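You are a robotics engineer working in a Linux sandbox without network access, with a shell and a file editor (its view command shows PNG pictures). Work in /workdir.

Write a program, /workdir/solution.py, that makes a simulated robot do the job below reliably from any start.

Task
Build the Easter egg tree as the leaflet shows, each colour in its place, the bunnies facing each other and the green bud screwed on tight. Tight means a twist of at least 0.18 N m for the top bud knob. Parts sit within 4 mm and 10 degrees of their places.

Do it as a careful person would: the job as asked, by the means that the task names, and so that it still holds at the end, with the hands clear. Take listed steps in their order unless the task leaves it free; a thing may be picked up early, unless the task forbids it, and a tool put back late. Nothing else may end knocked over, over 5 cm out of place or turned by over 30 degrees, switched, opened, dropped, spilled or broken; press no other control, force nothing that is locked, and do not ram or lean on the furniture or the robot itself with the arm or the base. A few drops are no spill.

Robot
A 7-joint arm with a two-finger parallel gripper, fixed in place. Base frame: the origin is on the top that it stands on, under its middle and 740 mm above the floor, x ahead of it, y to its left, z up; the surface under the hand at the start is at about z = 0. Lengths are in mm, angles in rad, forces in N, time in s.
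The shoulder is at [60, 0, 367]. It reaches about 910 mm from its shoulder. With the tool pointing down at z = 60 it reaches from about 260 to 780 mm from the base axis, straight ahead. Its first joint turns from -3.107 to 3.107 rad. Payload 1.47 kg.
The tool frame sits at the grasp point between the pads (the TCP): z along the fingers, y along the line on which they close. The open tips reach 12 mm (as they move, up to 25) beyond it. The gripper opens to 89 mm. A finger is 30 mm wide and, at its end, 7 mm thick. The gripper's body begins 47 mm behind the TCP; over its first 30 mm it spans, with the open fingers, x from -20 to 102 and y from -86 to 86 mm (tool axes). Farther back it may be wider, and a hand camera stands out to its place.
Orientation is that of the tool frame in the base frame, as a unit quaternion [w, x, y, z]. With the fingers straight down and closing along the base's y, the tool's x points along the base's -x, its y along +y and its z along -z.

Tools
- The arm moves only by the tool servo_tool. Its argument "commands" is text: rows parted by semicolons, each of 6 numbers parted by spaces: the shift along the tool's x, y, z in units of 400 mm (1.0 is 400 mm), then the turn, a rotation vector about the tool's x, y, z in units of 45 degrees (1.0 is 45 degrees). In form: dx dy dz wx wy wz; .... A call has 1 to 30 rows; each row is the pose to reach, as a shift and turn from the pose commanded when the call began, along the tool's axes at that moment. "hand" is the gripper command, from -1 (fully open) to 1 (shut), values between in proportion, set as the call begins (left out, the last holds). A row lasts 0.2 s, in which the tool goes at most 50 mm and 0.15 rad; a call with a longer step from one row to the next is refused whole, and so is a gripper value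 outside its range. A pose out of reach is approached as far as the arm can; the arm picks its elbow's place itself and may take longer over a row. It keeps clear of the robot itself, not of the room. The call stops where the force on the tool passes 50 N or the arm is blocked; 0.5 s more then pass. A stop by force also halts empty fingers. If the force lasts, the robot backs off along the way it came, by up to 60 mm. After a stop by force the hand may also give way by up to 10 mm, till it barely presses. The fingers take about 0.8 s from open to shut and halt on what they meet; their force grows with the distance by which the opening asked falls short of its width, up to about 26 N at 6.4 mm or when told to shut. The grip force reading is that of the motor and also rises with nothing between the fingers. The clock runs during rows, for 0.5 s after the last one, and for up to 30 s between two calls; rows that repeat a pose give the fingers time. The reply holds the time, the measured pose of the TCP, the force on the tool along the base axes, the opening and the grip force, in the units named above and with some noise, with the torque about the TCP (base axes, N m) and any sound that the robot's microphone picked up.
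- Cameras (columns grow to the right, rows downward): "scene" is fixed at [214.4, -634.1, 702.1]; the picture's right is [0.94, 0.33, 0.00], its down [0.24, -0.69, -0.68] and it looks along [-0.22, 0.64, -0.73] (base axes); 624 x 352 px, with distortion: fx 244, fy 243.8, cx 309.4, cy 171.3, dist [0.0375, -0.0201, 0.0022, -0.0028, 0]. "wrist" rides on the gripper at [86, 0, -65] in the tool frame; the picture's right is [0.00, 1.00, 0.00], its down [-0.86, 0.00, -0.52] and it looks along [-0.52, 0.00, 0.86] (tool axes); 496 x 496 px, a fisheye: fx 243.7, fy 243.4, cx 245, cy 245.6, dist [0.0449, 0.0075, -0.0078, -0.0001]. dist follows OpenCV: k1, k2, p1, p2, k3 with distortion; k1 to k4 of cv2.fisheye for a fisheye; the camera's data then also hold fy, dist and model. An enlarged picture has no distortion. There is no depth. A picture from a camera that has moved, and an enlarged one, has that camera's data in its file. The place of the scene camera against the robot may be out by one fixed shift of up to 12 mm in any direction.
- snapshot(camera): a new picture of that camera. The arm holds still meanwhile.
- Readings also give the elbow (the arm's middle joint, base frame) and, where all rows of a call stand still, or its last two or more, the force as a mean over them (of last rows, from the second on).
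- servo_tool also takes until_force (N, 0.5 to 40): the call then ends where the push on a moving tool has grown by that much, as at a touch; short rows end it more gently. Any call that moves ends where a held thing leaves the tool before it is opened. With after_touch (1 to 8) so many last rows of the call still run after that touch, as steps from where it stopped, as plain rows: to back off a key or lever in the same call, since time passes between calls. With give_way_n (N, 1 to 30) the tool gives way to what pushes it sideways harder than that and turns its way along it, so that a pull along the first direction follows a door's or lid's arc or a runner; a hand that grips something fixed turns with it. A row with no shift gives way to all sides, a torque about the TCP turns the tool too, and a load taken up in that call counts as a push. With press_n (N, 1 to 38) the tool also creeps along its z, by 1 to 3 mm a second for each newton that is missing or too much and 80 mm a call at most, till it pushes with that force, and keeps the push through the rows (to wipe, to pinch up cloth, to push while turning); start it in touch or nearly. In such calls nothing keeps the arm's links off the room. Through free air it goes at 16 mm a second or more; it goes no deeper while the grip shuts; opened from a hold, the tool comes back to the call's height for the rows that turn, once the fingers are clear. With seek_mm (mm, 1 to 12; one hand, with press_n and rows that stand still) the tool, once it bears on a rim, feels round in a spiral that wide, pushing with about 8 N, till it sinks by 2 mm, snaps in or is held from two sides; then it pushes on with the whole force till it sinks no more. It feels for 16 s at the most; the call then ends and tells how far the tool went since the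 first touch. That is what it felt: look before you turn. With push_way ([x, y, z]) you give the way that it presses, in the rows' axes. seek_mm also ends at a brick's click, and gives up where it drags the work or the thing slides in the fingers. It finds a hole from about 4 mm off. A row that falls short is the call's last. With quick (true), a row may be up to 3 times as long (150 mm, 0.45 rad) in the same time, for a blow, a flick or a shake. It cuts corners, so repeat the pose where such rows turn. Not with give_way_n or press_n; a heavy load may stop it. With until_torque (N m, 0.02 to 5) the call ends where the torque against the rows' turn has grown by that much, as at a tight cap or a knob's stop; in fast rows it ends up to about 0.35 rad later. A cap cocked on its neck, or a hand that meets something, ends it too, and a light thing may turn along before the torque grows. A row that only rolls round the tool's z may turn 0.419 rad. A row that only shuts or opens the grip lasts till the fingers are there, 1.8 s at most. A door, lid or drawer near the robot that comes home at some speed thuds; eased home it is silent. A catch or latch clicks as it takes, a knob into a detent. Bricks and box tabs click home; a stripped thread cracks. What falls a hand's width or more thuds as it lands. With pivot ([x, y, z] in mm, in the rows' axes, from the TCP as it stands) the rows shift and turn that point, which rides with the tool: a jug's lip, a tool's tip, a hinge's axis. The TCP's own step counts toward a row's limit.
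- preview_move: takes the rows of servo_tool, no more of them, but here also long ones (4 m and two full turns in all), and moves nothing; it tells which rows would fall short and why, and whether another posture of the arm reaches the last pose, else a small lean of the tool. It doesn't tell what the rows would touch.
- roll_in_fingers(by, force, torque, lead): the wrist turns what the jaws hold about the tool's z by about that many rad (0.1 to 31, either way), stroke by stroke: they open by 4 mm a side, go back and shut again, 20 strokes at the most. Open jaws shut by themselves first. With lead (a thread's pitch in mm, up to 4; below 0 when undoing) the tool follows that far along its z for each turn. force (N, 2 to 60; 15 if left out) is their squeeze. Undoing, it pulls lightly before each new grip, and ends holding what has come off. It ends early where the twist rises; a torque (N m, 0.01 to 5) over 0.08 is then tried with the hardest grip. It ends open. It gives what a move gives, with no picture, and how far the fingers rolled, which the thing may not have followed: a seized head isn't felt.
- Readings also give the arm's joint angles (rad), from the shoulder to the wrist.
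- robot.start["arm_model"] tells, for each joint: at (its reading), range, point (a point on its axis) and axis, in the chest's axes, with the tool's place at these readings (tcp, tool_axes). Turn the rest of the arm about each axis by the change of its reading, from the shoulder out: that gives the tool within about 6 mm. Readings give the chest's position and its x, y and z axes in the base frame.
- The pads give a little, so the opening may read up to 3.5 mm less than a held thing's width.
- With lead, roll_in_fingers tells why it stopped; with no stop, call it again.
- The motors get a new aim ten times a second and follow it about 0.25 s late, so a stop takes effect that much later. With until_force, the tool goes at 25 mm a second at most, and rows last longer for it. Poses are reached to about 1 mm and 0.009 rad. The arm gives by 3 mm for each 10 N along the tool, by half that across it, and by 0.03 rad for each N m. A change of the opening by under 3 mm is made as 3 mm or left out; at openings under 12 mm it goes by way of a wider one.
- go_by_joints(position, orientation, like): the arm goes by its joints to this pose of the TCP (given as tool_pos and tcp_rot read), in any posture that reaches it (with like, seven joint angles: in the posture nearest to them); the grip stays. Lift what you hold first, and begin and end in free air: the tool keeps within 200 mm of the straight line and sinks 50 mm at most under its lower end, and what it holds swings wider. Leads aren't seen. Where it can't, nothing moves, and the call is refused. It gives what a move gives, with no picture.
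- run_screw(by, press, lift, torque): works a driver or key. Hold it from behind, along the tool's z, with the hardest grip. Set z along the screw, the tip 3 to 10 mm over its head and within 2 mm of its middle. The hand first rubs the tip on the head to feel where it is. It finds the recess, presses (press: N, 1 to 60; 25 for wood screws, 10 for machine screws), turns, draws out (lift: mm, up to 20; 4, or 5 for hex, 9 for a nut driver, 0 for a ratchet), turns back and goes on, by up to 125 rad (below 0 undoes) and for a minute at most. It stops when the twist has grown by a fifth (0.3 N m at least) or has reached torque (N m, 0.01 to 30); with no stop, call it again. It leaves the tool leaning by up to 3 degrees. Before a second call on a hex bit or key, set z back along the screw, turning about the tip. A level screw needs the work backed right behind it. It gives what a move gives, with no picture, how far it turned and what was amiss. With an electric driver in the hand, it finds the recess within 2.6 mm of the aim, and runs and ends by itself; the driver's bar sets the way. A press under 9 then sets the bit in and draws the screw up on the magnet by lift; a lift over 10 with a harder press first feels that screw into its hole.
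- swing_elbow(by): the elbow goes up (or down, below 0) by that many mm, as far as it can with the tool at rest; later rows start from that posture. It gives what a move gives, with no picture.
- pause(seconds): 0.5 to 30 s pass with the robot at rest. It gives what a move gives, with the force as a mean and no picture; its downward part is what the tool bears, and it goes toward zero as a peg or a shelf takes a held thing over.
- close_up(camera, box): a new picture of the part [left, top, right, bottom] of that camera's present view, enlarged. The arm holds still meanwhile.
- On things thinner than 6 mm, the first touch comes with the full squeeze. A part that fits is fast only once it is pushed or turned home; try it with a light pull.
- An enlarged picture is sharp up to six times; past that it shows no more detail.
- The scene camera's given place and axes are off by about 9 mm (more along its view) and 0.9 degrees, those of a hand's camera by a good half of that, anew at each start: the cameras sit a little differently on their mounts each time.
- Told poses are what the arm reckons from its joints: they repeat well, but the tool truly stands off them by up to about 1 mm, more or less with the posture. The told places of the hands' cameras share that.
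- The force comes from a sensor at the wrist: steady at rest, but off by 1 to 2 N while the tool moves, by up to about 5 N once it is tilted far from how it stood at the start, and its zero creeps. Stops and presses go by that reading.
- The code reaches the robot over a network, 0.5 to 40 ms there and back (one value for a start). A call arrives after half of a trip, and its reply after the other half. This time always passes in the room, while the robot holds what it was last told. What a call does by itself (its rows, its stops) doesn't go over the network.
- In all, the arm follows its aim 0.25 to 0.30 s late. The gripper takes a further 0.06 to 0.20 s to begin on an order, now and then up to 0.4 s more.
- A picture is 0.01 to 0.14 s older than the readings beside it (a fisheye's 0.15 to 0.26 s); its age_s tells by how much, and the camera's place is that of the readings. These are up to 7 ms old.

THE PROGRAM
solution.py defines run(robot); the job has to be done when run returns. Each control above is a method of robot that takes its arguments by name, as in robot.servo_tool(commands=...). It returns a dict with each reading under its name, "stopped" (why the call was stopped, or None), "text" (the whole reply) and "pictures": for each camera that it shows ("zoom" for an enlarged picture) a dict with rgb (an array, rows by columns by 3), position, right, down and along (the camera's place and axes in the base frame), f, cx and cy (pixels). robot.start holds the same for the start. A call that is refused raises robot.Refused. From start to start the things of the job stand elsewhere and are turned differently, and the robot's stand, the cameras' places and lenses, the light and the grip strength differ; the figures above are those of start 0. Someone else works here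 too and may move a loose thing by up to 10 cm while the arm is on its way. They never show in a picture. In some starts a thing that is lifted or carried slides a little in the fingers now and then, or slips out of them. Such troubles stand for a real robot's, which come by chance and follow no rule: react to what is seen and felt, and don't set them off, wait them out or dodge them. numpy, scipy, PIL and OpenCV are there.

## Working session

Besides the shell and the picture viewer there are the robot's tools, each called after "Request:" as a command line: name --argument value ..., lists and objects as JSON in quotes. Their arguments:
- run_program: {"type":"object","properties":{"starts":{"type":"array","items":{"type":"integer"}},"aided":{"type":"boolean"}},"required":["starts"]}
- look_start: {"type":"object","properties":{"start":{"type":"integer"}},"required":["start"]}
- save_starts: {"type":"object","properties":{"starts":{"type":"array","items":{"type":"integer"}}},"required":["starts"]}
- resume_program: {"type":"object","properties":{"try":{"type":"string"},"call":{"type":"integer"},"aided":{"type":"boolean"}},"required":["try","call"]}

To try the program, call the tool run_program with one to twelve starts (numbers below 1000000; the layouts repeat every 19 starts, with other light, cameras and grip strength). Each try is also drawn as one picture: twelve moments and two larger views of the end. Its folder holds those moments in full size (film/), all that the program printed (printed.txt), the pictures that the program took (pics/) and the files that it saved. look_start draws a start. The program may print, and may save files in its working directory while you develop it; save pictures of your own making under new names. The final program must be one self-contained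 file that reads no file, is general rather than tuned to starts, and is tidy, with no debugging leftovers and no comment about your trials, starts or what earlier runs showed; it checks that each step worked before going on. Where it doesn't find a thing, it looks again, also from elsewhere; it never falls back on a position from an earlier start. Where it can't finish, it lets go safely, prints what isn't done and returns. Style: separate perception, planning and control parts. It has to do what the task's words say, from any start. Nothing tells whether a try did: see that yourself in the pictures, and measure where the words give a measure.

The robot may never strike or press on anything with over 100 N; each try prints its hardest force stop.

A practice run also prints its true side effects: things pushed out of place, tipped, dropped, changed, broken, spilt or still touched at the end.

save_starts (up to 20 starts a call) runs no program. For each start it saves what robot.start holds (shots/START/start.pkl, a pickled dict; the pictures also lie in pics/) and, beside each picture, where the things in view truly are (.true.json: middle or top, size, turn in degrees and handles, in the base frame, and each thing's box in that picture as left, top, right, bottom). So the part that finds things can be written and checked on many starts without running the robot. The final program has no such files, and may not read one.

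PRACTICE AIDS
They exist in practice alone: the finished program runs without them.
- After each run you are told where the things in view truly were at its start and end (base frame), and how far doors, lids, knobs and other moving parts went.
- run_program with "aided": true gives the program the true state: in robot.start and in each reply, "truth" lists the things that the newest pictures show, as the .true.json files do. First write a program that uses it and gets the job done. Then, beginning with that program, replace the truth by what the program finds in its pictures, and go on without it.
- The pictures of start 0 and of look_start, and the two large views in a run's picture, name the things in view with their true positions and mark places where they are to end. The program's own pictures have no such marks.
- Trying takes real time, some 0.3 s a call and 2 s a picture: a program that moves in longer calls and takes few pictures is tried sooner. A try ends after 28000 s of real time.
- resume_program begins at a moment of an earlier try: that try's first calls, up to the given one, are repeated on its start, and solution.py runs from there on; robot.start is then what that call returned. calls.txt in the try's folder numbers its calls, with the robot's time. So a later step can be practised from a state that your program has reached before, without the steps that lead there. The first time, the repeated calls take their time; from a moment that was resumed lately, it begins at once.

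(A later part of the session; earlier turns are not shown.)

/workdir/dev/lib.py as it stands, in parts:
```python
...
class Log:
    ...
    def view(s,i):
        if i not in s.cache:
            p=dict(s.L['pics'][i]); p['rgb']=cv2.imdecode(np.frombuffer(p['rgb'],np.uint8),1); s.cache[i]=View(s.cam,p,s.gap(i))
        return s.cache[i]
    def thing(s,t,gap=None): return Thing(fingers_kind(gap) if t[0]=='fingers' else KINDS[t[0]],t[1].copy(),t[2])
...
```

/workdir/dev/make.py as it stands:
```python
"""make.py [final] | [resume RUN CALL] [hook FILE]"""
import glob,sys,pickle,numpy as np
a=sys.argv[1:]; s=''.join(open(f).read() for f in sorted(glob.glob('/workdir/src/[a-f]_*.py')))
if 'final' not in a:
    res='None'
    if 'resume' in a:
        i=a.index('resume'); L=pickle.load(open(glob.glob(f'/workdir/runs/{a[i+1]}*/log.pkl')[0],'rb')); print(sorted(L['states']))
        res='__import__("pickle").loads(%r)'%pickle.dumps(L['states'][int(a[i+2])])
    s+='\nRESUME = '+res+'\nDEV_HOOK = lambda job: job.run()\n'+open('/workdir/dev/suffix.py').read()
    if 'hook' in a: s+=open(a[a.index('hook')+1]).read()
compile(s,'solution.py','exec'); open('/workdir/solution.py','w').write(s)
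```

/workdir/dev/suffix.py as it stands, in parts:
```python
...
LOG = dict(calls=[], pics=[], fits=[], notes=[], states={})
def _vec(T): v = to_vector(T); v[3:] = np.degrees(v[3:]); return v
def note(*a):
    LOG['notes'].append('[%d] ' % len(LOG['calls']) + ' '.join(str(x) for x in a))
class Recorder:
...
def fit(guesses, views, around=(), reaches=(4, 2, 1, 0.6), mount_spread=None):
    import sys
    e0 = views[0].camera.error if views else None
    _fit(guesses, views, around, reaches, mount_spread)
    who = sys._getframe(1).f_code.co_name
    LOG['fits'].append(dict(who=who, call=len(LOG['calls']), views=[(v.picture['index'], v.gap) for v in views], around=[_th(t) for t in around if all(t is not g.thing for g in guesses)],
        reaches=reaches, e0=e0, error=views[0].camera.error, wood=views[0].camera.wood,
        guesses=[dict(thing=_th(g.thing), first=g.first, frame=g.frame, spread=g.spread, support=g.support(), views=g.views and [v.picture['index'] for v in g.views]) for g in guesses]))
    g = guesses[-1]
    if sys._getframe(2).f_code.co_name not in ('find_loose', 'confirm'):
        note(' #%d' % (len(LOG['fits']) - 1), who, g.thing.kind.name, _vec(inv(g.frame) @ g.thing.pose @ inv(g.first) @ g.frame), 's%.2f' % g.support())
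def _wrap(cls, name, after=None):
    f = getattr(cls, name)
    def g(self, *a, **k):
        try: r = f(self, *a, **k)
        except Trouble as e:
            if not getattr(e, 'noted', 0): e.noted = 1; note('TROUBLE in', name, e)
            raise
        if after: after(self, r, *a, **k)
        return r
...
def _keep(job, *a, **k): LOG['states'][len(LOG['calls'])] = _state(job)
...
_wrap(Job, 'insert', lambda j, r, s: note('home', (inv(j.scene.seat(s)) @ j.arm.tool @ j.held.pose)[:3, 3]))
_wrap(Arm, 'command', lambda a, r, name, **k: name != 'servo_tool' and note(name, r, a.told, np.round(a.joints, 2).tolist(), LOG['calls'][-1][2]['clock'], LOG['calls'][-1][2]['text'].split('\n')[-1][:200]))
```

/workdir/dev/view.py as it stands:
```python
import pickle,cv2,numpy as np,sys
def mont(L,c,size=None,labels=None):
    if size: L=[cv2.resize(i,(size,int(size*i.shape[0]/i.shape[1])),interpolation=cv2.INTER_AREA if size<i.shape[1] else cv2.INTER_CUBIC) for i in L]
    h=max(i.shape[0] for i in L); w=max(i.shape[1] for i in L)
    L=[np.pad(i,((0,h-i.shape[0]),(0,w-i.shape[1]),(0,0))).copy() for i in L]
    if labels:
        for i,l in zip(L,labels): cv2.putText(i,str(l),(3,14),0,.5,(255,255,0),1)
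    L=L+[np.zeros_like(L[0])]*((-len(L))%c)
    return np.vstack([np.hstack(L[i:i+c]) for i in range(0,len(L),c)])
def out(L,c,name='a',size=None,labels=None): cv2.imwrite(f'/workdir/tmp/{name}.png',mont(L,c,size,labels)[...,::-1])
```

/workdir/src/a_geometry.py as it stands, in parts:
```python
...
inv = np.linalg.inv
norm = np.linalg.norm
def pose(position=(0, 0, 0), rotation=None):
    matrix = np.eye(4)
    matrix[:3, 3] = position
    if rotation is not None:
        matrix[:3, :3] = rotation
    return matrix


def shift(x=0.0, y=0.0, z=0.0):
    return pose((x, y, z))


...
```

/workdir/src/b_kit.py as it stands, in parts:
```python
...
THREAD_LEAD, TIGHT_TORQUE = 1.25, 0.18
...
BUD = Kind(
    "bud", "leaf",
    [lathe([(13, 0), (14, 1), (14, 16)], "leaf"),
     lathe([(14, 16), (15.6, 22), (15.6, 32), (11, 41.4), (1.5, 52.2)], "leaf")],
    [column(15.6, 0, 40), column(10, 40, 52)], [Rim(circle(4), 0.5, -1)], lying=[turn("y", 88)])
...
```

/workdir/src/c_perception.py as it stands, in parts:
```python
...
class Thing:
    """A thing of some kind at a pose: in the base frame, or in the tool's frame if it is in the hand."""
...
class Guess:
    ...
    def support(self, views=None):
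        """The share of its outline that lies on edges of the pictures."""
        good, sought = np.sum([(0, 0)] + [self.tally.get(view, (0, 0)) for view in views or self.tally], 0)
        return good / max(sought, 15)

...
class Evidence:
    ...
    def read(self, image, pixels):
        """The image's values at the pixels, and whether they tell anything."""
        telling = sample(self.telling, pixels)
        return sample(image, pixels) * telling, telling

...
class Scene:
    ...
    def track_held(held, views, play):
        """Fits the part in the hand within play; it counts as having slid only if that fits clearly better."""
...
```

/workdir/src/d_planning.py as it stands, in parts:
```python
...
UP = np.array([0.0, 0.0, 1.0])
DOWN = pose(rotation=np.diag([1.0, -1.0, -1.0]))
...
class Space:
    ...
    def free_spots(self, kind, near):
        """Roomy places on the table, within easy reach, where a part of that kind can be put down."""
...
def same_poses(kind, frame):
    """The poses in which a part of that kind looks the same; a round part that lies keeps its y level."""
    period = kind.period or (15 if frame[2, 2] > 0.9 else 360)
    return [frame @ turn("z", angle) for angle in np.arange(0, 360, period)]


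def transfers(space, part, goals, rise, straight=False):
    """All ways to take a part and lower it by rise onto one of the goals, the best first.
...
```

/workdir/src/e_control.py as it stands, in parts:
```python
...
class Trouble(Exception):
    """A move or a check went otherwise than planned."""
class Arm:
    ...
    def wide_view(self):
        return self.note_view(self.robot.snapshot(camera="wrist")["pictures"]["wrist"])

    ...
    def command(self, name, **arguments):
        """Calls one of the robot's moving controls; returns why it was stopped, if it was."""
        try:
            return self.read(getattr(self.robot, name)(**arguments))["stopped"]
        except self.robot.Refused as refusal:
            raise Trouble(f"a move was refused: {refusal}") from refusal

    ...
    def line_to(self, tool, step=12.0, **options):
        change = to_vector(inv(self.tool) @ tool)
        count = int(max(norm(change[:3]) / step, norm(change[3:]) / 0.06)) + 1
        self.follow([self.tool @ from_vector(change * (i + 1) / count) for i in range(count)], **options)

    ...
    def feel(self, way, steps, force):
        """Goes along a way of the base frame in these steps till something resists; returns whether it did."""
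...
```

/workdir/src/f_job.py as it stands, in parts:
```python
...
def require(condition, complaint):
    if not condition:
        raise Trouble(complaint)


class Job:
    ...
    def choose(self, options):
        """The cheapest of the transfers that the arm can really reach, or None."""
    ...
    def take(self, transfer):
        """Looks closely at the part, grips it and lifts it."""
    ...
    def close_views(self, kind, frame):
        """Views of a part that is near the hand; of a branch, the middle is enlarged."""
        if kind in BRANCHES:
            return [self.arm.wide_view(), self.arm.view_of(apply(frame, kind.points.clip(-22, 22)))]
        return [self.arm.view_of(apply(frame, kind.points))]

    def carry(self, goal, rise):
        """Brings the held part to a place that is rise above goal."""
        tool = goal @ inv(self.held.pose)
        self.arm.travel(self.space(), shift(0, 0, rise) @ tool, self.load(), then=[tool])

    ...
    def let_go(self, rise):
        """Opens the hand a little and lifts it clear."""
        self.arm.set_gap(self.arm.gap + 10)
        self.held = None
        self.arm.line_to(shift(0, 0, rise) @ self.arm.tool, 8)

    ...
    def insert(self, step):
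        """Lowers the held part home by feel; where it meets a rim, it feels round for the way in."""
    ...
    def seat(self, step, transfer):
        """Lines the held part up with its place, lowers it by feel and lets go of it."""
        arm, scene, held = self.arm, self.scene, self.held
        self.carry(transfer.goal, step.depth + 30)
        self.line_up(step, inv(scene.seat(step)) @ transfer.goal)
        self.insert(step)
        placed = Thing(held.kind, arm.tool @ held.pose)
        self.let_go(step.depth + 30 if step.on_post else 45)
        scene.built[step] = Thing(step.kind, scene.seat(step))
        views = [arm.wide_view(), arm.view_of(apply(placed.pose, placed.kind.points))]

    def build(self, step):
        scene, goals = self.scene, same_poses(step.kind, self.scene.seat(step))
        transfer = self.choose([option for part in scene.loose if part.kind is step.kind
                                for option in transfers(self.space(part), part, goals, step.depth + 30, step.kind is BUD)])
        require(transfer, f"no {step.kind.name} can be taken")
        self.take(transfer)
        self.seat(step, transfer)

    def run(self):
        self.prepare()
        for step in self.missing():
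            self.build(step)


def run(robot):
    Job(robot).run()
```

```bash
cd /workdir; cat runs/023_start0/notes.txt
```

```text
[5] plan long branch  c8.2 hold (25, 0, 7.5) [ 46 428  29 -41 -25] [ 28 325  75  58 -25]
[10]  #0 locate long branch [-0.6 -0.4  0.4 -0.1  0.2 -0.1] s0.99
[17]  #1 locate long branch [ 0.4  0.1  0.5 -0.1 -0.   0.1] s0.98
[21]  #2 track_held long branch [-0.2  0.   0.4  0.   0.   0.2] s1.00
[21]  #3 track_held long branch [-0.3  0.   0.5 -0.   0.   0.2] s1.00
[21] taken gap 27.9
[26]  #4 track_held long branch [-0. -0.  0. -0. -0. -0.] s0.84
[26]  #5 track_held long branch [-0.1 -0.   0.1 -0.1 -0.1 -0. ] s0.86
[26]  #6 track_stand stand [ 1.3  0.2 -0.3 -0.1 -0.  -0.4] s0.96
[29]  #7 track_held long branch [-0. -0.  0. -0. -0.  0.] s0.84
[29]  #8 track_held long branch [-0.1 -0.   0.1 -0.  -0.   0. ] s0.84
[29]  #9 track_stand stand [-0.6  0.4  0.2 -0.1 -0.   0.3] s0.92
[37] feel True [348.8 151.1  74.6] [-0.5 -0.2  1.1]
[37] home [-0.1  0.6  0.7]
[42] BUILT long branch
[46] plan pink egg  c2.0 hold (0, 0, 16.5) [-40 508  30  -5 -12] [ 33 348  87  53 -12]
[52]  #10 locate pink egg [ 0.5 -0.   1.6 -0.  -0.1 -0. ] s0.97
[58]  #11 locate pink egg [-0.  -0.1 -0.3 -0.  -0.  -0. ] s0.99
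[61]  #12 track_held pink egg [ 0.   0.  -0.2 -0.  -0.6  0. ] s1.00
[61]  #13 track_held pink egg [-0.4  0.1  0.1 -0.  -2.6 -0. ] s1.00
[61] taken gap 31.2
[67]  #14 track_held pink egg [-0. -0. -0.  0. -0.  0.] s1.00
[67]  #15 track_held pink egg [-0.1 -0.   0.   0.1 -0.9  0. ] s0.99
[67]  #16 track_stand stand [-0.2  0.4  0.5  0.1 -0.   0.1] s0.96
[67]  #17 track_branch long branch [ 0.2  0.1  0.2  0.1 -0.5  0. ] s0.99
[70]  #18 track_held pink egg [ 0. -0. -0.  0. -0.  0.] s0.96
[70]  #19 track_held pink egg [-0.1 -0.   0.1  0.  -1.1  0.1] s0.96
[70]  #20 track_stand stand [-0.2 -0.  -0.   0.  -0.   0. ] s0.97
[70]  #21 track_branch long branch [-0.   0.  -0.2  0.1  0.4 -0. ] s0.99
[76] feel True [351.4 190.6  86.2] [-0.4 -0.2  1.6]
[76] home [-0.8 -0.  -1.4]
[80] BUILT pink egg
[84] plan pink egg  c3.9 hold (0, 0, 16.5) [-11 453  30  11   0] [ 13 290  86  42   0]
[89]  #22 locate pink egg [ 1.9 -0.5  0.6 -0.   0.  -0. ] s0.98
[95]  #23 locate pink egg [-0.3  0.3 -0.8 -0.   0.  -0. ] s0.99
[98]  #24 track_held pink egg [ 0.1  0.1 -0.3  0.1 -0.7 -0. ] s1.00
[98]  #25 track_held pink egg [-0.   0.1 -0.3  0.1 -1.2 -0.1] s1.00
[98] taken gap 31.9
[103]  #26 track_held pink egg [-0. -0. -0.  0. -0. -0.] s0.99
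[103]  #27 track_held pink egg [ 0.  -0.1 -0.1 -0.2 -0.6 -0.1] s0.99
[103]  #28 track_stand stand [-0.2 -0.1 -0.  -0.1 -0.   0.1] s0.94
[103]  #29 track_branch long branch [-0.3 -0.2  0.4 -0.7 -2.6 -0.2] s1.00
[106]  #30 track_held pink egg [-0. -0. -0.  0. -0. -0.] s1.00
[106]  #31 track_held pink egg [-0.  -0.1 -0.1 -0.4 -0.1 -0. ] s0.99
[106]  #32 track_stand stand [-0.  -0.1 -0.2 -0.  -0.   0. ] s0.93
[106]  #33 track_branch long branch [-0.2  0.   0.2 -0.4  0.  -0. ] s1.00
[112] feel False [343.2  70.   87. ] [ 0.3 -1.4  1.5]
[112] home [-0.   0.4 -2.9]
[116] BUILT pink egg
[120] plan blue egg  c0.7 hold (0, 0, 16.5) [-49 337  31 -11 -12] [ 39 381  82  47 -15]
[125]  #34 locate blue egg [ 0.3 -0.5 -0.3  0.  -0.  -0. ] s0.99
[131]  #35 locate blue egg [ 0.1  0.  -0.   0.  -0.  -0. ] s1.00
[134]  #36 track_held blue egg [ 0.1  0.1  0.2 -0.2 -0.4 -0. ] s1.00
[134]  #37 track_held blue egg [-0.3  0.1  0.4 -0.3 -2.2 -0. ] s1.00
[134] taken gap 31.7
[140]  #38 track_held blue egg [-0. -0. -0.  0. -0.  0.] s0.98
[140]  #39 track_held blue egg [-0.1 -0.1  0.   0.  -1.1  0. ] s0.98
[140]  #40 track_stand stand [ 0.5 -0.   0.4  0.1  0.  -0.2] s0.88
[140]  #41 track_branch long branch [0.4 0.  0.2 0.8 2.  0.2] s0.96
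[143]  #42 track_held blue egg [-0. -0. -0.  0. -0.  0.] s1.00
[143]  #43 track_held blue egg [-0.  -0.1 -0.  -0.2 -0.7  0. ] s1.00
[143]  #44 track_stand stand [-0.3  0.1 -0.   0.1 -0.1  0. ] s0.90
[143]  #45 track_branch long branch [ 0.1 -0.1  0.3  0.2 -0.1 -0.1] s0.96
[149] feel False [355.2 239.2  82.9] [-0.3  0.9  0.9]
[149] home [-0.6 -0.  -3.6]
[153] BUILT blue egg
[157] plan blue egg  c1.6 hold (0, 0, 16.5) [-28 308  31  -2 -12] [  4 280  90 -68 -11]
[162]  #46 locate blue egg [ 0.9 -0.1 -0.1  0.  -0.1 -0. ] s1.00
[166]  #47 locate blue egg [-0.1  0.  -0.3  0.  -0.  -0. ] s1.00
[169]  #48 track_held blue egg [-0.   0.  -0.2  0.1 -0.4  0. ] s0.99
[169]  #49 track_held blue egg [-0.3  0.   0.   0.1 -1.9 -0. ] s0.98
[169] taken gap 31.9
[174]  #50 track_held blue egg [-0. -0. -0.  0. -0.  0.] s0.99
[174]  #51 track_held blue egg [-0.4 -0.   0.   0.2 -2.1 -0.1] s1.00
[174]  #52 track_stand stand [-0.9 -0.4 -0.1 -0.  -0.   0.1] s0.97
[174]  #53 track_branch long branch [-0.4  0.2  0.1 -0.4 -1.2 -0.3] s0.99
[177]  #54 track_held blue egg [-0. -0. -0.  0. -0. -0.] s0.97
[177]  #55 track_held blue egg [-0.4 -0.   0.2  0.2 -2.5 -0. ] s0.98
[177]  #56 track_stand stand [ 0.1  0.2 -0.1 -0.   0.   0. ] s0.98
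[177]  #57 track_branch long branch [ 0.   0.1  0.2  0.1  0.  -0.1] s0.98
[183] feel True [339.4  18.8  90.5] [-0.3 -0.6  1.2]
[183] home [ 0.7  0.4 -2.2]
[187] BUILT blue egg
[191] plan long sleeve  c2.1 hold (0, 0, 38) [ 65 553  45 -35 -35] [ 24 326 101 -13 -35]
[197]  #58 locate long sleeve [ 1.3  0.1 -0.6  0.1 -0.2  0. ] s0.75
[203]  #59 locate long sleeve [-0.2  0.2  0.1  0.2 -0.3 -0. ] s0.82
[206]  #60 track_held long sleeve [ 0.3  0.1  0.5 -0.1 -0.7  0. ] s0.89
[206]  #61 track_held long sleeve [ 0.1  0.1  0.5 -0.1 -1.2  0. ] s0.90
[206] taken gap 27.5
[211]  #62 track_held long sleeve [ 0. -0. -0. -0. -0. -0.] s0.97
[211]  #63 track_held long sleeve [ 0.1 -0.  -0.1  0.  -0.4  0. ] s0.97
[211]  #64 track_stand stand [ 0.8 -1.  -0.2 -0.1  0.1 -0.1] s0.95
[214]  #65 track_held long sleeve [-0.  0. -0.  0. -0.  0.] s0.98
[214]  #66 track_held long sleeve [ 0.1 -0.2 -0.5  0.4 -1.9  0. ] s0.94
[214]  #67 track_stand stand [ 0.   0.2 -0.  -0.   0.   0. ] s0.95
[218] feel True [358.9 130.1 199.5] [-0.2 -0.3  0.9]
[220] feel True [359.1 130.3 101. ] [-0.5 -0.3  1.1]
[220] home [-0.  -0.   0.6]
[225] BUILT long sleeve
[229] plan medium branch  c1.9 hold (55, 0, 7.5) [ 59 466  25 -57   0] [ 30 266 134 -34   0]
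[234]  #68 locate medium branch [ 0.1 -1.3  0.8  0.  -0.1 -0.1] s1.00
[241]  #69 locate medium branch [ 0.2  0.1  0.4 -0.   0.1 -0. ] s1.00
[245]  #70 track_held medium branch [-0.3 -0.   0.3  0.2 -0.1  0. ] s1.00
[245]  #71 track_held medium branch [-0.3 -0.   0.4  0.5 -0.2  0. ] s0.99
[245] taken gap 27.9
[250]  #72 track_held medium branch [-0. -0.  0. -0. -0.  0.] s0.98
[250]  #73 track_held medium branch [-0.1 -0.   0.2  0.3 -0.1  0. ] s0.98
[250]  #74 track_stand stand [-0.1  0.6 -0.1  0.   0.1  0.1] s0.92
[253]  #75 track_held medium branch [-0. -0.  0. -0. -0.  0.] s0.96
[253]  #76 track_held medium branch [-0.1 -0.   0.2  0.3 -0.1  0. ] s0.96
[253]  #77 track_stand stand [-0.3  0.2  0.1  0.  -0.1 -0. ] s0.93
[259] feel True [291.6 132.2 132.8] [-0.5 -0.3  1.2]
[259] home [ 0.3  0.4 -0.1]
[263] BUILT medium branch
[267] plan yellow egg  c0.8 hold (0, 0, 16.5) [-31 412  30   1   0] [ 32 254 147 -36   0]
[272]  #78 locate yellow egg [ 1.1 -0.   0.4  0.1 -0.  -0. ] s0.94
[277]  #79 locate yellow egg [-0.1 -0.3 -0.3  0.1  0.   0. ] s0.97
[280]  #80 track_held yellow egg [ 0.1  0.1 -0.1 -0.1 -0.5  0. ] s1.00
[280]  #81 track_held yellow egg [-0.   0.1  0.  -0.1 -1.1  0. ] s1.00
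[280] taken gap 31.7
[286]  #82 track_held yellow egg [ 0. -0.  0.  0. -0.  0.] s0.94
[286]  #83 track_held yellow egg [-0.5 -0.1  0.5  0.  -5.8 -0.1] s0.91
[286]  #84 track_stand stand [-0.1  0.1  0.3 -0.1 -0.  -0. ] s0.92
[286]  #85 track_branch medium branch [-0.4  0.1 -0.5 -0.1 -0.1  0.3] s0.98
[289]  #86 track_held yellow egg [ 0. -0.  0.  0. -0. -0.] s0.99
[289]  #87 track_held yellow egg [ 0.1 -0.  -0.1 -0.1  0.1  0. ] s0.96
[289]  #88 track_stand stand [ 0.1  0.1 -0.3  0.   0.  -0. ] s0.92
[289]  #89 track_branch medium branch [-0.3  0.1  0.1  0.1 -0.1  0. ] s0.98
[295] feel False [276.4 133.  145. ] [-0.5 -0.6  2.5]
[295] home [-0.1  0.1 -2.6]
[299] BUILT yellow egg
[303] plan yellow egg  c0.6 hold (0, 0, 16.5) [-61 284  31   1 -12] [ 19 380 149 -23 -12]
[308]  #90 locate yellow egg [ 0.7 -0.2 -0.1  0.  -0.1 -0. ] s0.99
[314]  #91 locate yellow egg [ 0.  -0.  -0.1  0.  -0.   0. ] s1.00
[317]  #92 track_held yellow egg [-0.   0.  -0.   0.1 -0.4  0. ] s0.99
[317]  #93 track_held yellow egg [-0.4  0.   0.2  0.1 -2.1  0. ] s0.99
[317] taken gap 31.9
[322]  #94 track_held yellow egg [-0. -0. -0.  0. -0.  0.] s0.96
[322]  #95 track_held yellow egg [-0.2 -0.   0.1  0.2 -1.3  0.1] s0.94
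[322]  #96 track_stand stand [-0.1 -0.7  0.2  0.  -0.  -0.1] s0.91
[322]  #97 track_branch medium branch [ 0.  -0.3  0.3 -0.1 -2.5 -0.2] s0.97
[325]  #98 track_held yellow egg [-0. -0. -0. -0. -0.  0.] s0.92
[325]  #99 track_held yellow egg [-0.2 -0.   0.1 -0.5 -1.6  0. ] s0.95
[325]  #100 track_stand stand [ 0.1  0.1  0.   0.  -0.   0. ] s0.92
[325]  #101 track_branch medium branch [ 0.2 -0.   0.3 -0.1 -0.1 -0. ] s0.93
[331] feel True [417.2 122.1 156.2] [ 0.8 -0.2  1.2]
[332] feel True [417.2 122.3 153. ] [ 2.  -0.2  2. ]
[332] home [ 0.8 -0.7  0.1]
[336] BUILT yellow egg
[340] plan long sleeve  c0.0 hold (0, 0, 30) [ 57 579  43 -12   0] [ 24 314 161 -28   0]
[345]  #102 locate long sleeve [ 1.1  0.1 -0.8  0.2 -0.1 -0. ] s0.96
[348]  #103 locate long sleeve [-0.1 -0.1  0.2  0.1 -0.1  0. ] s0.96
[351]  #104 track_held long sleeve [0.1 0.  0.1 0.  0.1 0. ] s1.00
[351]  #105 track_held long sleeve [0.2 0.  0.1 0.  0.1 0. ] s1.00
[351] taken gap 27.5
[356]  #106 track_held long sleeve [-0. -0. -0. -0. -0. -0.] s0.98
[356]  #107 track_held long sleeve [ 0.1 -0.1 -0.2 -0.1  0.2 -0. ] s0.98
[356]  #108 track_stand stand [ 0.3  0.5  0.1 -0.1 -0.   0.1] s0.80
[359]  #109 track_held long sleeve [-0. -0. -0. -0. -0. -0.] s0.99
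[359]  #110 track_held long sleeve [ 0.2 -0.1 -0.2 -0.   0.1 -0. ] s0.99
[359]  #111 track_stand stand [ 0.6 -0.5 -0.1 -0.1 -0.2 -0.2] s0.77
[366] feel True [347.5 127.9 161.3] [-0.5 -0.5  1.1]
[366] home [-0.3  0.8  0.2]
[370] BUILT long sleeve
[374] plan short branch  c1.5 hold (25, 0, 7.5) [ 82 441  25  30 -12] [ 20 302 198  66 -12]
[379]  #112 locate short branch [ 0.5 -1.8  3.2 -0.2 -0.1 -0.3] s0.99
[386]  #113 locate short branch [-0.2  0.1 -0.  -0.   0.   0. ] s0.99
[390]  #114 track_held short branch [ 0.2 -0.1 -0.1  0.1  0.2 -0.1] s0.97
[390]  #115 track_held short branch [ 0.3 -0.2 -0.1  0.3  0.3 -0.1] s0.97
[390] taken gap 27.9
[396]  #116 track_held short branch [0. 0. 0. 0. 0. 0.] s0.94
[396]  #117 track_held short branch [0.1 0.  0.1 0.1 0.1 0. ] s0.94
[396]  #118 track_stand stand [-0.1 -0.  -0.5  0.  -0.   0.2] s0.86
[399]  #119 track_held short branch [ 0.  0.  0.  0.  0. -0.] s0.94
[399]  #120 track_held short branch [ 0.1  0.   0.2  0.2  0.2 -0. ] s0.94
[399]  #121 track_stand stand [ 0.   0.2 -0.1  0.1 -0.  -0. ] s0.90
[405] feel True [345.4 100.6 205.8] [-1.   0.4  1.3]
[406] feel True [345.2 100.9 205.3] [-0.6  0.7 -0.1]
[407] feel True [345.3 100.8 197. ] [-1.5 -0.6  2. ]
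[407] home [0.2 0.3 0. ]
[411] BUILT short branch
[413] plan none
[413] TROUBLE in build no bud can be taken
[413] EXC no bud can be taken
```

View /workdir/runs/023_start0/film.png

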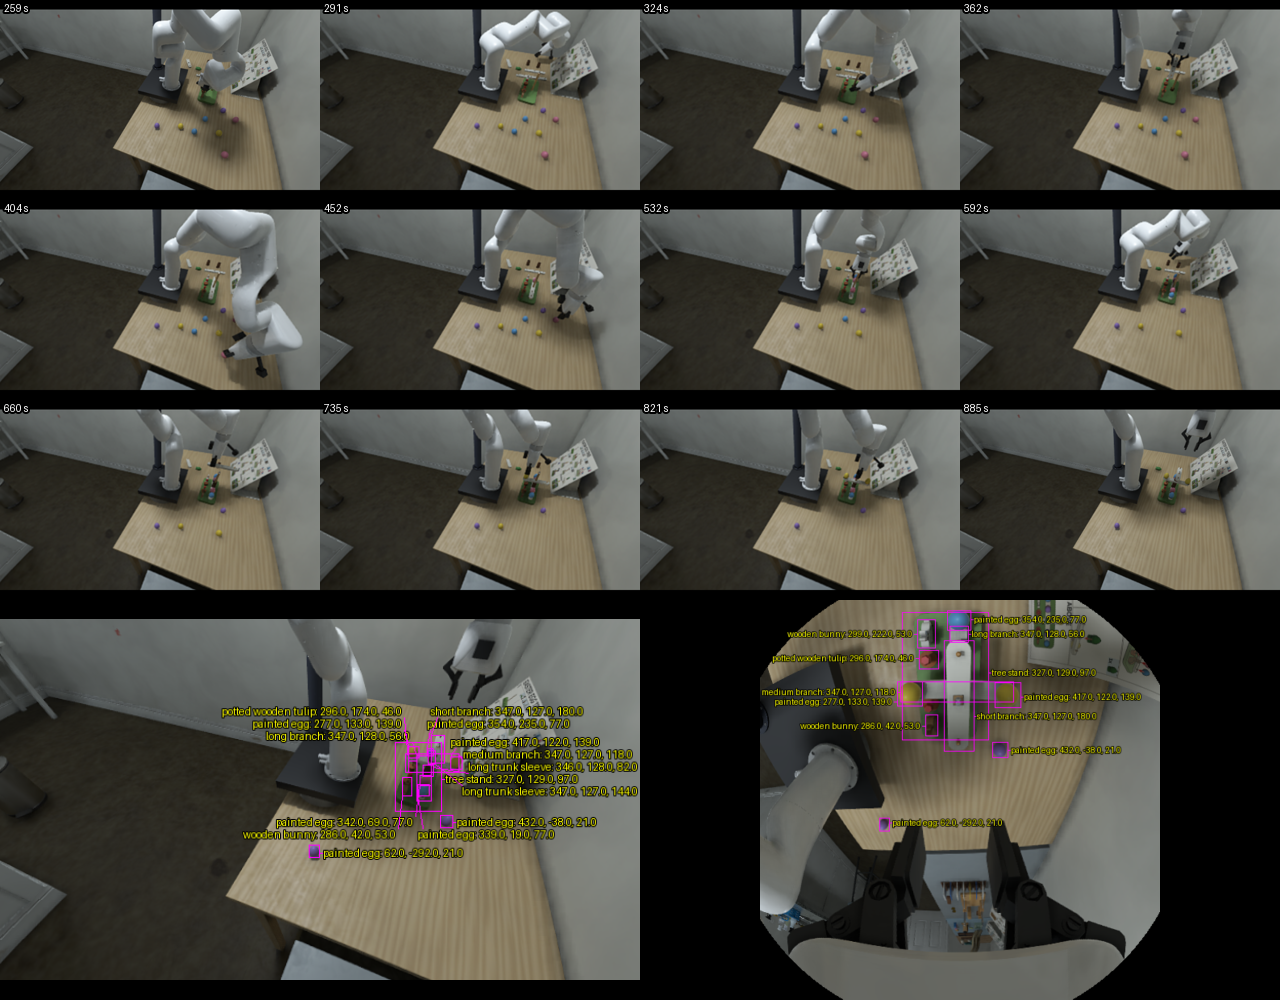

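```bash
cd /workdir
python3 - <<'E'
exec(open('/workdir/dev/lib.py').read())
G=Log('023')
for n in (76,112,149,183,295,331,332,218,405,406,407):
    c=G.calls[n-1]; print(n,c[0],c[2]['stopped'],c[2]['contact_force'],c[2]['ft_torque'],[k for k in c[2] if 'ound' in k or 'hear' in k])
print(G.calls[111][2]['text'])
print(set(k for c in G.calls for k in c[2]))
idx=lambda call:[i for i,p in enumerate(G.L['pics']) if p['call']==call][0]
out([G.view(idx(c)).picture['rgb'] for c in (79,80,115,116,152,153,298,299,335,336,410,411)],4,'a',400)
E
```

```text
76 servo_tool stopped in row 14: the force on the tool changed by as much as was asked; the commanded pose now lies on the row's line, as far along as the tool got [-0.4, -0.2, 1.6] [0.04, -0.02, -0.02] []
112 servo_tool None [0.3, -1.4, 1.5] [0.04, 0.02, 0.0] []
149 servo_tool None [-0.3, 0.9, 0.9] [0.08, -0.06, -0.02] []
183 servo_tool stopped in row 15: the force on the tool changed by as much as was asked; the commanded pose now lies on the row's line, as far along as the tool got [-0.3, -0.6, 1.2] [-0.02, -0.04, -0.01] []
295 servo_tool None [-0.5, -0.6, 2.5] [0.11, 0.01, 0.0] []
331 servo_tool stopped in row 11: the force on the tool changed by as much as was asked; the commanded pose now lies on the row's line, as far along as the tool got [0.8, -0.2, 1.2] [0.04, -0.11, 0.0] []
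332 servo_tool stopped in row 6: the force on the tool changed by as much as was asked; the commanded pose now lies on the row's line, as far along as the tool got [2.0, -0.2, 2.0] [0.06, -0.07, -0.01] []
218 servo_tool stopped in row 26: the force on the tool changed by as much as was asked; the commanded pose now lies on the row's line, as far along as the tool got [-0.2, -0.3, 0.9] [0.03, -0.14, -0.03] []
405 servo_tool stopped in row 19: the force on the tool changed by as much as was asked; the commanded pose now lies on the row's line, as far along as the tool got [-1.0, 0.4, 1.3] [0.06, 0.04, 0.01] []
406 servo_tool stopped in row 3: the force on the tool changed by as much as was asked; the commanded pose now lies on the row's line, as far along as the tool got [-0.6, 0.7, -0.1] [0.05, 0.0, -0.01] []
407 servo_tool stopped in row 10: the force on the tool changed by as much as was asked; the commanded pose now lies on the row's line, as far along as the tool got [-1.5, -0.6, 2.0] [0.04, -0.06, 0.03] []
clock: 481.7
tool_pos: [342.9, 69.6, 87.4]
tcp_rot: [0.014, 0.884, 0.466, -0.018]
contact_force: [0.3, -1.4, 1.5]
ft_torque: [0.04, 0.02, 0.0]
finger_gap: 31.9
grip_force: 26.0
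joint angles: [-0.005, 0.082, 0.22, 2.848, -0.223, 0.248, -0.538]
elbow: [135.0, 11.0, 655.0]
joints allow a turn about the tool's z of: [3.665, -2.618]
chest position: [0.1, -0.0, 366.9]
chest axes: [[1.0, 0.0, 0.0], [0.0, 1.0, 0.0], [0.0, 0.0, 1.0]]
{'3.25 times; it has an f, cx and cy of its own', 'mean force', '2.72 times; it has an f, cx and cy of its own', "joints allow a turn about the tool's z of", '5.10 times; it has an f, cx and cy of its own', 'chest axes', '2.51 times; it has an f, cx and cy of its own', '3.67 times; it has an f, cx and cy of its own', 'stopped in row 19', '2.68 times; it has an f, cx and cy of its own', '5.39 times; it has an f, cx and cy of its own', '3.60 times; it has an f, cx and cy of its own', '3.57 times; it has an f, cx and cy of its own', '3.71 times; it has an f, cx and cy of its own', '1.38 times; it has an f, cx and cy of its own', '2.56 times; it has an f, cx and cy of its own', '1.58 times; it has an f, cx and cy of its own', 'stopped in row 26', '2.21 times; it has an f, cx and cy of its own', '2.37 times; it has an f, cx and cy of its own', 'joint angles', '5.78 times; it has an f, cx and cy of its own', '5.51 times; it has an f, cx and cy of its own', '1.89 times; it has an f, cx and cy of its own', '2.19 times; it has an f, cx and cy of its own', 'ft_torque', 'elbow', '2.81 times; it has an f, cx and cy of its own', 'stopped in row 3', '2.49 times; it has an f, cx and cy of its own', 'stopped in row 12', 'tool_pos', '3.98 times; it has an f, cx and cy of its own', '2.99 times; it has an f, cx and cy of its own', 'finger_gap', '2.43 times; it has an f, cx and cy of its own', '2.04 times; it has an f, cx and cy of its own', '2.44 times; it has an f, cx and cy of its own', '1.54 times; it has an f, cx and cy of its own', '3.59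 times; it has an f, cx and cy of its own', '1.90 times; it has an f, cx and cy of its own', '5.79 times; it has an f, cx and cy of its own', '5.34 times; it has an f, cx and cy of its own', '2.97 times; it has an f, cx and cy of its own', 'stopped in row 4', '4.40 times; it has an f, cx and cy of its own', 'taken', '2.03 times; it has an f, cx and cy of its own', 'chest position', 'stopped in row 15', '1.33 times; it has an f, cx and cy of its own', '3.66 times; it has an f, cx and cy of its own', 'tcp_rot', 'stopped in row 6', '5.76 times; it has an f, cx and cy of its own', '5.32 times; it has an f, cx and cy of its own', 'clock', 'text', '5.77 times; it has an f, cx and cy of its own', '2.53 times; it has an f, cx and cy of its own', '2.20 times; it has an f, cx and cy of its own', '1.46 times; it has an f, cx and cy of its own', '3.24 times; it has an f, cx and cy of its own', '3.17 times; it has an f, cx and cy of its own', '2.47 times; it has an f, cx and cy of its own', '5.70 times; it has an f, cx and cy of its own', '2.26 times; it has an f, cx and cy of its own', 'grip_force', 'stopped in row 11', 'stopped in row 10', 'stopped', 'every row is in reach', 'stopped in row 14', '3.68 times; it has an f, cx and cy of its own', 'contact_force', '5.18 times; it has an f, cx and cy of its own'}
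```

View /workdir/tmp/a.png

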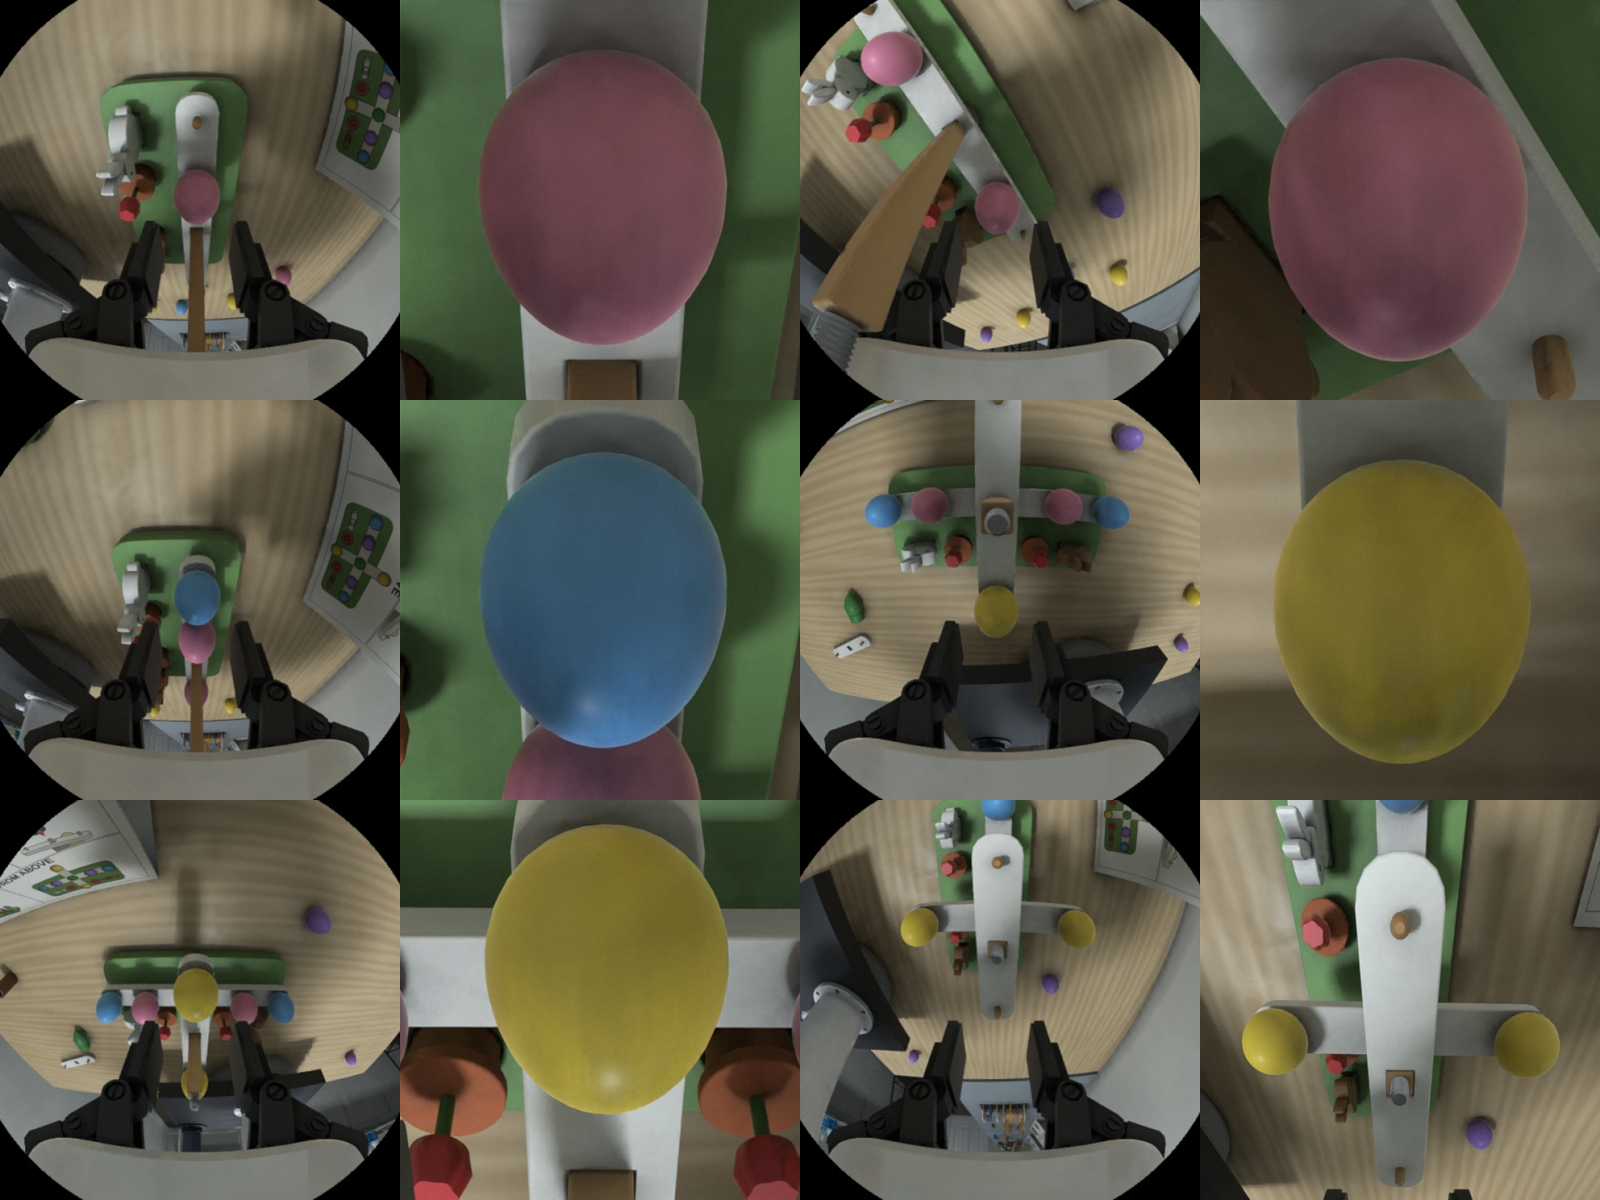

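```bash
cd /workdir; python3 - <<'E'
p='src/f_job.py'; s=open(p).read()
old=s[s.index("    def build(self, step):"):s.index("    def run(self):")]
new='''    def put_down(self, goal):
        """Stands the held part on the table."""
        arm, held = self.arm, self.held
        self.carry(goal, 40)
        require(self.scene.track_held(held, self.close_views(held.kind, arm.tool @ held.pose), 0.02) > 0.4,
                f"the {held.kind.name} has shifted in the hand")
        arm.line_to(shift(0, 0, 6) @ goal @ inv(held.pose), 6, until_force=4)
        require(arm.feel(-UP, [1.0] * 10, 2.5), "the table was not felt")
        self.scene.loose.append(Thing(held.kind, goal))
        self.let_go(50)

    def set_aside(self, part):
        """Stands a part upright on a roomy spot."""
        space = self.space(part)
        for spot in space.free_spots(part.kind, part.centre):
            transfer = self.choose(transfers(space, part, same_poses(part.kind, pose(spot)), 40))
            if transfer:
                self.take(transfer)
                self.put_down(transfer.goal)
                return
        raise Trouble(f"the {part.kind.name} cannot be moved")

    def screw(self, step):
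        arm = self.arm
        arm.feel(-UP, [1.0] * 19, 3)
        for _ in range(5):
            arm.command("roll_in_fingers", by=31, force=15, torque=0.26, lead=THREAD_LEAD)
            views = [arm.wide_view()]
            if "twist" in LOG['calls'][-2][2]['text']:
                break

    def build(self, step):
        scene, goals = self.scene, same_poses(step.kind, self.scene.seat(step))
        if step.kind is BUD:
            part = next(part for part in scene.loose if part.kind is BUD)
            if not part.upright:
                self.set_aside(part)
        transfer = self.choose([option for part in scene.loose if part.kind is step.kind
                                for option in transfers(self.space(part), part, goals, step.depth + 30, step.kind is BUD)])
        require(transfer, f"no {step.kind.name} can be taken")
        self.take(transfer)
        self.seat(step, transfer)

'''
s=s.replace(old,new)
s=s.replace("        self.insert(step)\n","        self.screw(step) if step.kind is BUD else self.insert(step)\n")
open(p,'w').write(s)
p='dev/suffix.py'; s=open(p).read()
s=s.replace("""    if sys._getframe(2).f_code.co_name not in ('find_loose', 'confirm'):
        note(' #%d' % (len(LOG['fits']) - 1), who, g.thing.kind.name, _vec(inv(g.frame) @ g.thing.pose @ inv(g.first) @ g.frame), 's%.2f' % g.support())""",
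"""    if sys._getframe(2).f_code.co_name not in ('find_loose', 'confirm'):
        d = _vec(inv(g.frame) @ g.thing.pose @ inv(g.first) @ g.frame)
        note(' #%d' % (len(LOG['fits']) - 1), who, g.thing.kind.name, d, 's%.2f' % g.support(), '!' * bool(g.support() < 0.75 or norm(d[:3]) > (4 if who == 'locate' else 2)))""")
s=s.replace("""LOG['calls'][-1][2]['text'].split('\\n')[-1][:200]))""","""name == 'roll_in_fingers' and LOG['calls'][-1][2]['text']))""")
s+="_wrap(Job, 'put_down', lambda j, r, g: (note('PUT DOWN'), _keep(j)))\n"
open(p,'w').write(s)
E
cat > dev/n <<'E'
#!/bin/bash
# short notes of a run: only flagged fits
grep -v '^\[[0-9]*\]  #.* $' /workdir/runs/$1*/notes.txt | grep -v "taken gap\|go_by_joints None"
E
chmod +x dev/n; python3 dev/make.py resume 023 411
```

```text
[1, 42, 80, 116, 153, 187, 225, 263, 299, 336, 370, 411, 413]
```

Request:
resume_program --try "023_start0" --call 677

```text
start 0: the program ran to its end; ended at 1208 s after 139 calls; force stops 0; side effects: none; picture: runs/024_start0/film.png
truly, at the start (base frame, mm): tree stand middle [327.0, 129.0, 97.0], turned -94.0 degrees; short trunk sleeve middle [343.0, 615.0, 11.0], turned 166.0 degrees; long branch middle [332.0, 307.0, 12.0], turned 5.0 degrees; painted egg middle [445.0, -327.0, 21.0], turned 27.0 degrees; painted egg middle [506.0, -86.0, 21.0], turned -3.0 degrees; painted egg middle [329.0, -144.0, 21.0], turned -179.0 degrees; painted egg middle [279.0, -253.0, 21.0], turned 52.0 degrees; long trunk sleeve middle [286.0, 494.0, 25.0], turned -123.0 degrees; medium branch middle [355.0, 400.0, 12.0], turned -178.0 degrees; painted egg middle [197.0, -247.0, 21.0], turned -25.0 degrees; painted egg middle [413.0, -214.0, 21.0], turned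 49.0 degrees; long trunk sleeve middle [378.0, 484.0, 25.0], turned 126.0 degrees; short branch middle [110.0, 460.0, 12.0], turned 112.0 degrees; painted egg middle [432.0, -38.0, 21.0], turned 165.0 degrees; painted egg middle [62.0, -292.0, 21.0], turned 115.0 degrees; wooden bunny middle [221.0, -134.0, 38.0], turned -65.0 degrees
truly, at the end (base frame, mm): tree stand middle [327.0, 129.0, 97.0], turned -94.0 degrees; long branch middle [347.0, 128.0, 56.0], turned 86.0 degrees; painted egg middle [342.0, 68.0, 78.0], turned 52.0 degrees; painted egg middle [339.0, 19.0, 78.0], turned 147.0 degrees; painted egg middle [355.0, 235.0, 78.0], turned -163.0 degrees; long trunk sleeve middle [346.0, 128.0, 82.0], turned -142.0 degrees; medium branch middle [347.0, 127.0, 118.0], turned 175.0 degrees; painted egg middle [417.0, 121.0, 140.0], turned 31.0 degrees; painted egg middle [278.0, 133.0, 140.0], turned 73.0 degrees; long trunk sleeve middle [348.0, 127.0, 144.0], turned 76.0 degrees; short branch middle [347.0, 127.0, 180.0], turned 86.0 degrees; painted egg middle [351.0, 183.0, 201.0], turned -95.0 degrees; painted egg middle [343.0, 72.0, 201.0], turned -114.0 degrees; wooden bunny middle [300.0, 222.0, 53.0], turned -94.0 degrees; potted wooden tulip middle [296.0, 174.0, 46.0], turned 108.0 degrees; wooden bunny middle [286.0, 42.0, 53.0], turned 86.0 degrees
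139 calls 39 pics 171s (robot 161s) []
```

```bash
cd /workdir; cat runs/024_start0/notes.txt
```

```text
[5] plan bud LYING c1.9 hold (0, 0, 27) [ 67 417  27 108  66] [ 70 411  36 -10 -25]
[10]  #0 locate bud [ 0.7  0.5  0.7  4.4 -0.  -0.2] s0.93 
[16]  #1 locate bud [-0.4  0.1 -1.1  2.3 -0.2 -0.1] s0.91 
[19]  #2 track_held bud [ 0.5  0.  -0.2  0.  -0.4 -0. ] s0.86 
[19]  #3 track_held bud [ 0.4  0.  -0.   0.1 -1.5 -0.1] s0.86 
[19] taken gap 30.8
[23]  #4 track_held bud [-0. -0. -0. -0.  0. -0.] s0.85 
[23]  #5 track_held bud [ 0.   0.1 -0.4 -0.4 -1.8 -0.1] s0.85 
[25] feel True [202.9 385.6  36.4] [-0.3 -0.2  1. ]
[27] PUT DOWN
[31] plan bud  c0.3 hold (0, 0, 27) [ 70 400  40   5   0] [ 24 314 219  17   0]
[36]  #6 locate bud [-0.  -1.4 -0.4  0.2 -0.1 -0. ] s0.82 
[42]  #7 locate bud [ 0.1 -0.1 -0.   0.3 -0.1  0. ] s0.87 
[45]  #8 track_held bud [-0.1  0.   0.   0.   0.2 -0. ] s0.92 
[45]  #9 track_held bud [ 0.   0.   0.  -0.   0.4  0. ] s0.93 
[45] taken gap 30.8
[50]  #10 track_held bud [-0. -0. -0. -0. -0. -0.] s0.92 
[50]  #11 track_held bud [ 0.2 -0.  -0.2 -0.1  0.2 -0.1] s0.93 
[50]  #12 track_stand stand [-0.6  0.3  0.8 -0.1 -0.   0. ] s0.91 
[53]  #13 track_held bud [-0.  0. -0. -0. -0. -0.] s0.93 
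[53]  #14 track_held bud [ 0.   0.  -0.1 -0.2 -0.1 -0.1] s0.93 
[53]  #15 track_stand stand [-0.3  0.1  0.2 -0.1 -0.   0.1] s0.94 
[58] feel True [347.2 128.4 232.6] [-0.3 -0.5  1.3]
[59] roll_in_fingers None [346.9 127.3 229.2] [-0.02, -0.41, 0.44, 2.71, 0.25, 0.84, 2.49] 1019.4 clock: 1019.4
tool_pos: [346.9, 127.3, 229.2]
tcp_rot: [-0.007, -0.42, 0.907, 0.007]
contact_force: [-0.3, -0.5, 0.7]
mean force: [-0.29, -0.41, 0.74]
ft_torque: [0.08, -0.04, 0.01]
finger_gap: 45.5
grip_force: 0.1
joint angles: [-0.024, -0.414, 0.443, 2.709, 0.253, 0.841, 2.487]
elbow: [-13.9, 23.9, 653.9]
chest position: [0.1, -0.0, 366.9]
chest axes: [[1.0, 0.0, 0.0], [0.0, 1.0, 0.0], [0.0, 0.0, 1.0]]
fingers rolled: 18.675
strokes: 7
[61] roll_in_fingers None [347.6 127.  226.2] [-0.28, -0.47, 0.7, 2.7, 0.42, 0.87, 3.05] 1080.8 clock: 1080.8
tool_pos: [347.6, 127.0, 226.2]
tcp_rot: [-0.01, -0.082, 0.997, 0.011]
contact_force: [-0.8, -0.3, 1.1]
mean force: [-0.66, -0.3, 1.03]
ft_torque: [0.06, -0.11, 0.01]
finger_gap: 45.5
grip_force: 0.0
joint angles: [-0.279, -0.469, 0.696, 2.702, 0.424, 0.869, 3.049]
elbow: [-23.9, 59.0, 647.1]
chest position: [0.1, -0.0, 366.9]
chest axes: [[1.0, 0.0, 0.0], [0.0, 1.0, 0.0], [0.0, 0.0, 1.0]]
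fingers rolled: 16.406
strokes: 6
[63] roll_in_fingers the twist at the wrist rose to the torque asked for [347.3 126.8 225. ] [-0.04, -0.41, 0.46, 2.72, 0.28, 0.82, 1.81] 1116.8 clock: 1116.8
tool_pos: [347.3, 126.8, 225.0]
tcp_rot: [0.001, -0.688, 0.725, 0.012]
contact_force: [-0.6, 0.0, 0.8]
mean force: [-0.67, 0.0, 0.76]
ft_torque: [0.01, -0.09, 0.01]
finger_gap: 45.5
grip_force: 0.1
joint angles: [-0.042, -0.41, 0.457, 2.719, 0.278, 0.82, 1.812]
elbow: [-13.1, 26.0, 653.9]
chest position: [0.1, -0.0, 366.9]
chest axes: [[1.0, 0.0, 0.0], [0.0, 1.0, 0.0], [0.0, 0.0, 1.0]]
fingers rolled: 5.428
strokes: 4
stopped: the twist at the wrist rose to the torque asked for
[68] BUILT bud
[72] plan purple egg  c0.7 hold (0, 0, 16.5) [ -6 377  31  -9 -12] [ 33 347 211  53 -12]
[77]  #16 locate purple egg [ 0.6  0.1  0.3 -0.1 -0.   0. ] s0.99 
[82]  #17 locate purple egg [-0.1 -0.  -0.2 -0.1  0.   0. ] s1.00 
[85]  #18 track_held purple egg [ 0.1  0.1 -0.  -0.2 -0.4  0. ] s0.99 
[85]  #19 track_held purple egg [-0.3  0.1  0.2 -0.3 -2.2  0. ] s0.99 
[85] taken gap 31.9
[91]  #20 track_held purple egg [ 0. -0. -0.  0. -0.  0.] s1.00 
[91]  #21 track_held purple egg [-0.3 -0.1  0.1 -0.  -2.5 -0.1] s0.98 
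[91]  #22 track_stand stand [ 0.5  0.6 -0.6 -0.   0.  -0.1] s0.90 
[91]  #23 track_branch short branch [ 0.8 -0.5  0.5  0.3 -0.  -0.2] s0.84 
[94]  #24 track_held purple egg [-0. -0. -0.  0. -0. -0.] s0.96 
[94]  #25 track_held purple egg [-0.4 -0.1  0.1  0.  -3.5  0. ] s0.94 
[94]  #26 track_stand stand [-0.  -0.1 -0.1  0.  -0.   0. ] s0.90 
[94]  #27 track_branch short branch [ 0.4 -0.   0.6 -0.  -1.2 -0.1] s0.88 
[100] feel True [351.5 186.7 212.3] [-0.9 -0.1  1.3]
[100] home [-0.2 -0.   1.2]
[104] BUILT purple egg
[109] plan purple egg  c1.6 hold (0, 0, 16.5) [-89 294  31  44 -12] [ 15 293 213  71 -13]
[115]  #28 locate purple egg [ 0.7 -0.4  0.5 -0.   0.   0. ] s1.00 
[120]  #29 locate purple egg [-0.1  0.1 -0.2  0.   0.   0. ] s1.00 
[123]  #30 track_held purple egg [ 0.1  0.1 -0.  -0.  -0.5  0. ] s0.99 
[123]  #31 track_held purple egg [-0.3  0.1  0.2 -0.1 -2.5  0. ] s0.99 
[123] taken gap 31.7
[128]  #32 track_held purple egg [-0. -0. -0.  0. -0.  0.] s0.99 
[128]  #33 track_held purple egg [-0.2 -0.1  0.  -0.1 -1.9  0. ] s0.99 
[128]  #34 track_stand stand [-0.7 -0.3  0.3 -0.  -0.  -0.1] s0.94 
[128]  #35 track_branch short branch [-0.9  0.1 -1.3  0.2  0.8  0.3] s0.89 
[131]  #36 track_held purple egg [-0. -0. -0.  0. -0.  0.] s0.99 
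[131]  #37 track_held purple egg [-0.2 -0.1  0.1 -0.1 -2.   0. ] s0.98 
[131]  #38 track_stand stand [-0.   0.   0.2 -0.  -0.  -0. ] s0.95 
[131]  #39 track_branch short branch [ 0.5 -0.1 -0.5  0.   0.1 -0.1] s0.88 
[135] feel True [343.3  75.7 211.7] [-0.7 -0.2  1.2]
[135] home [-0.2  0.1  0.7]
[139] BUILT purple egg
```

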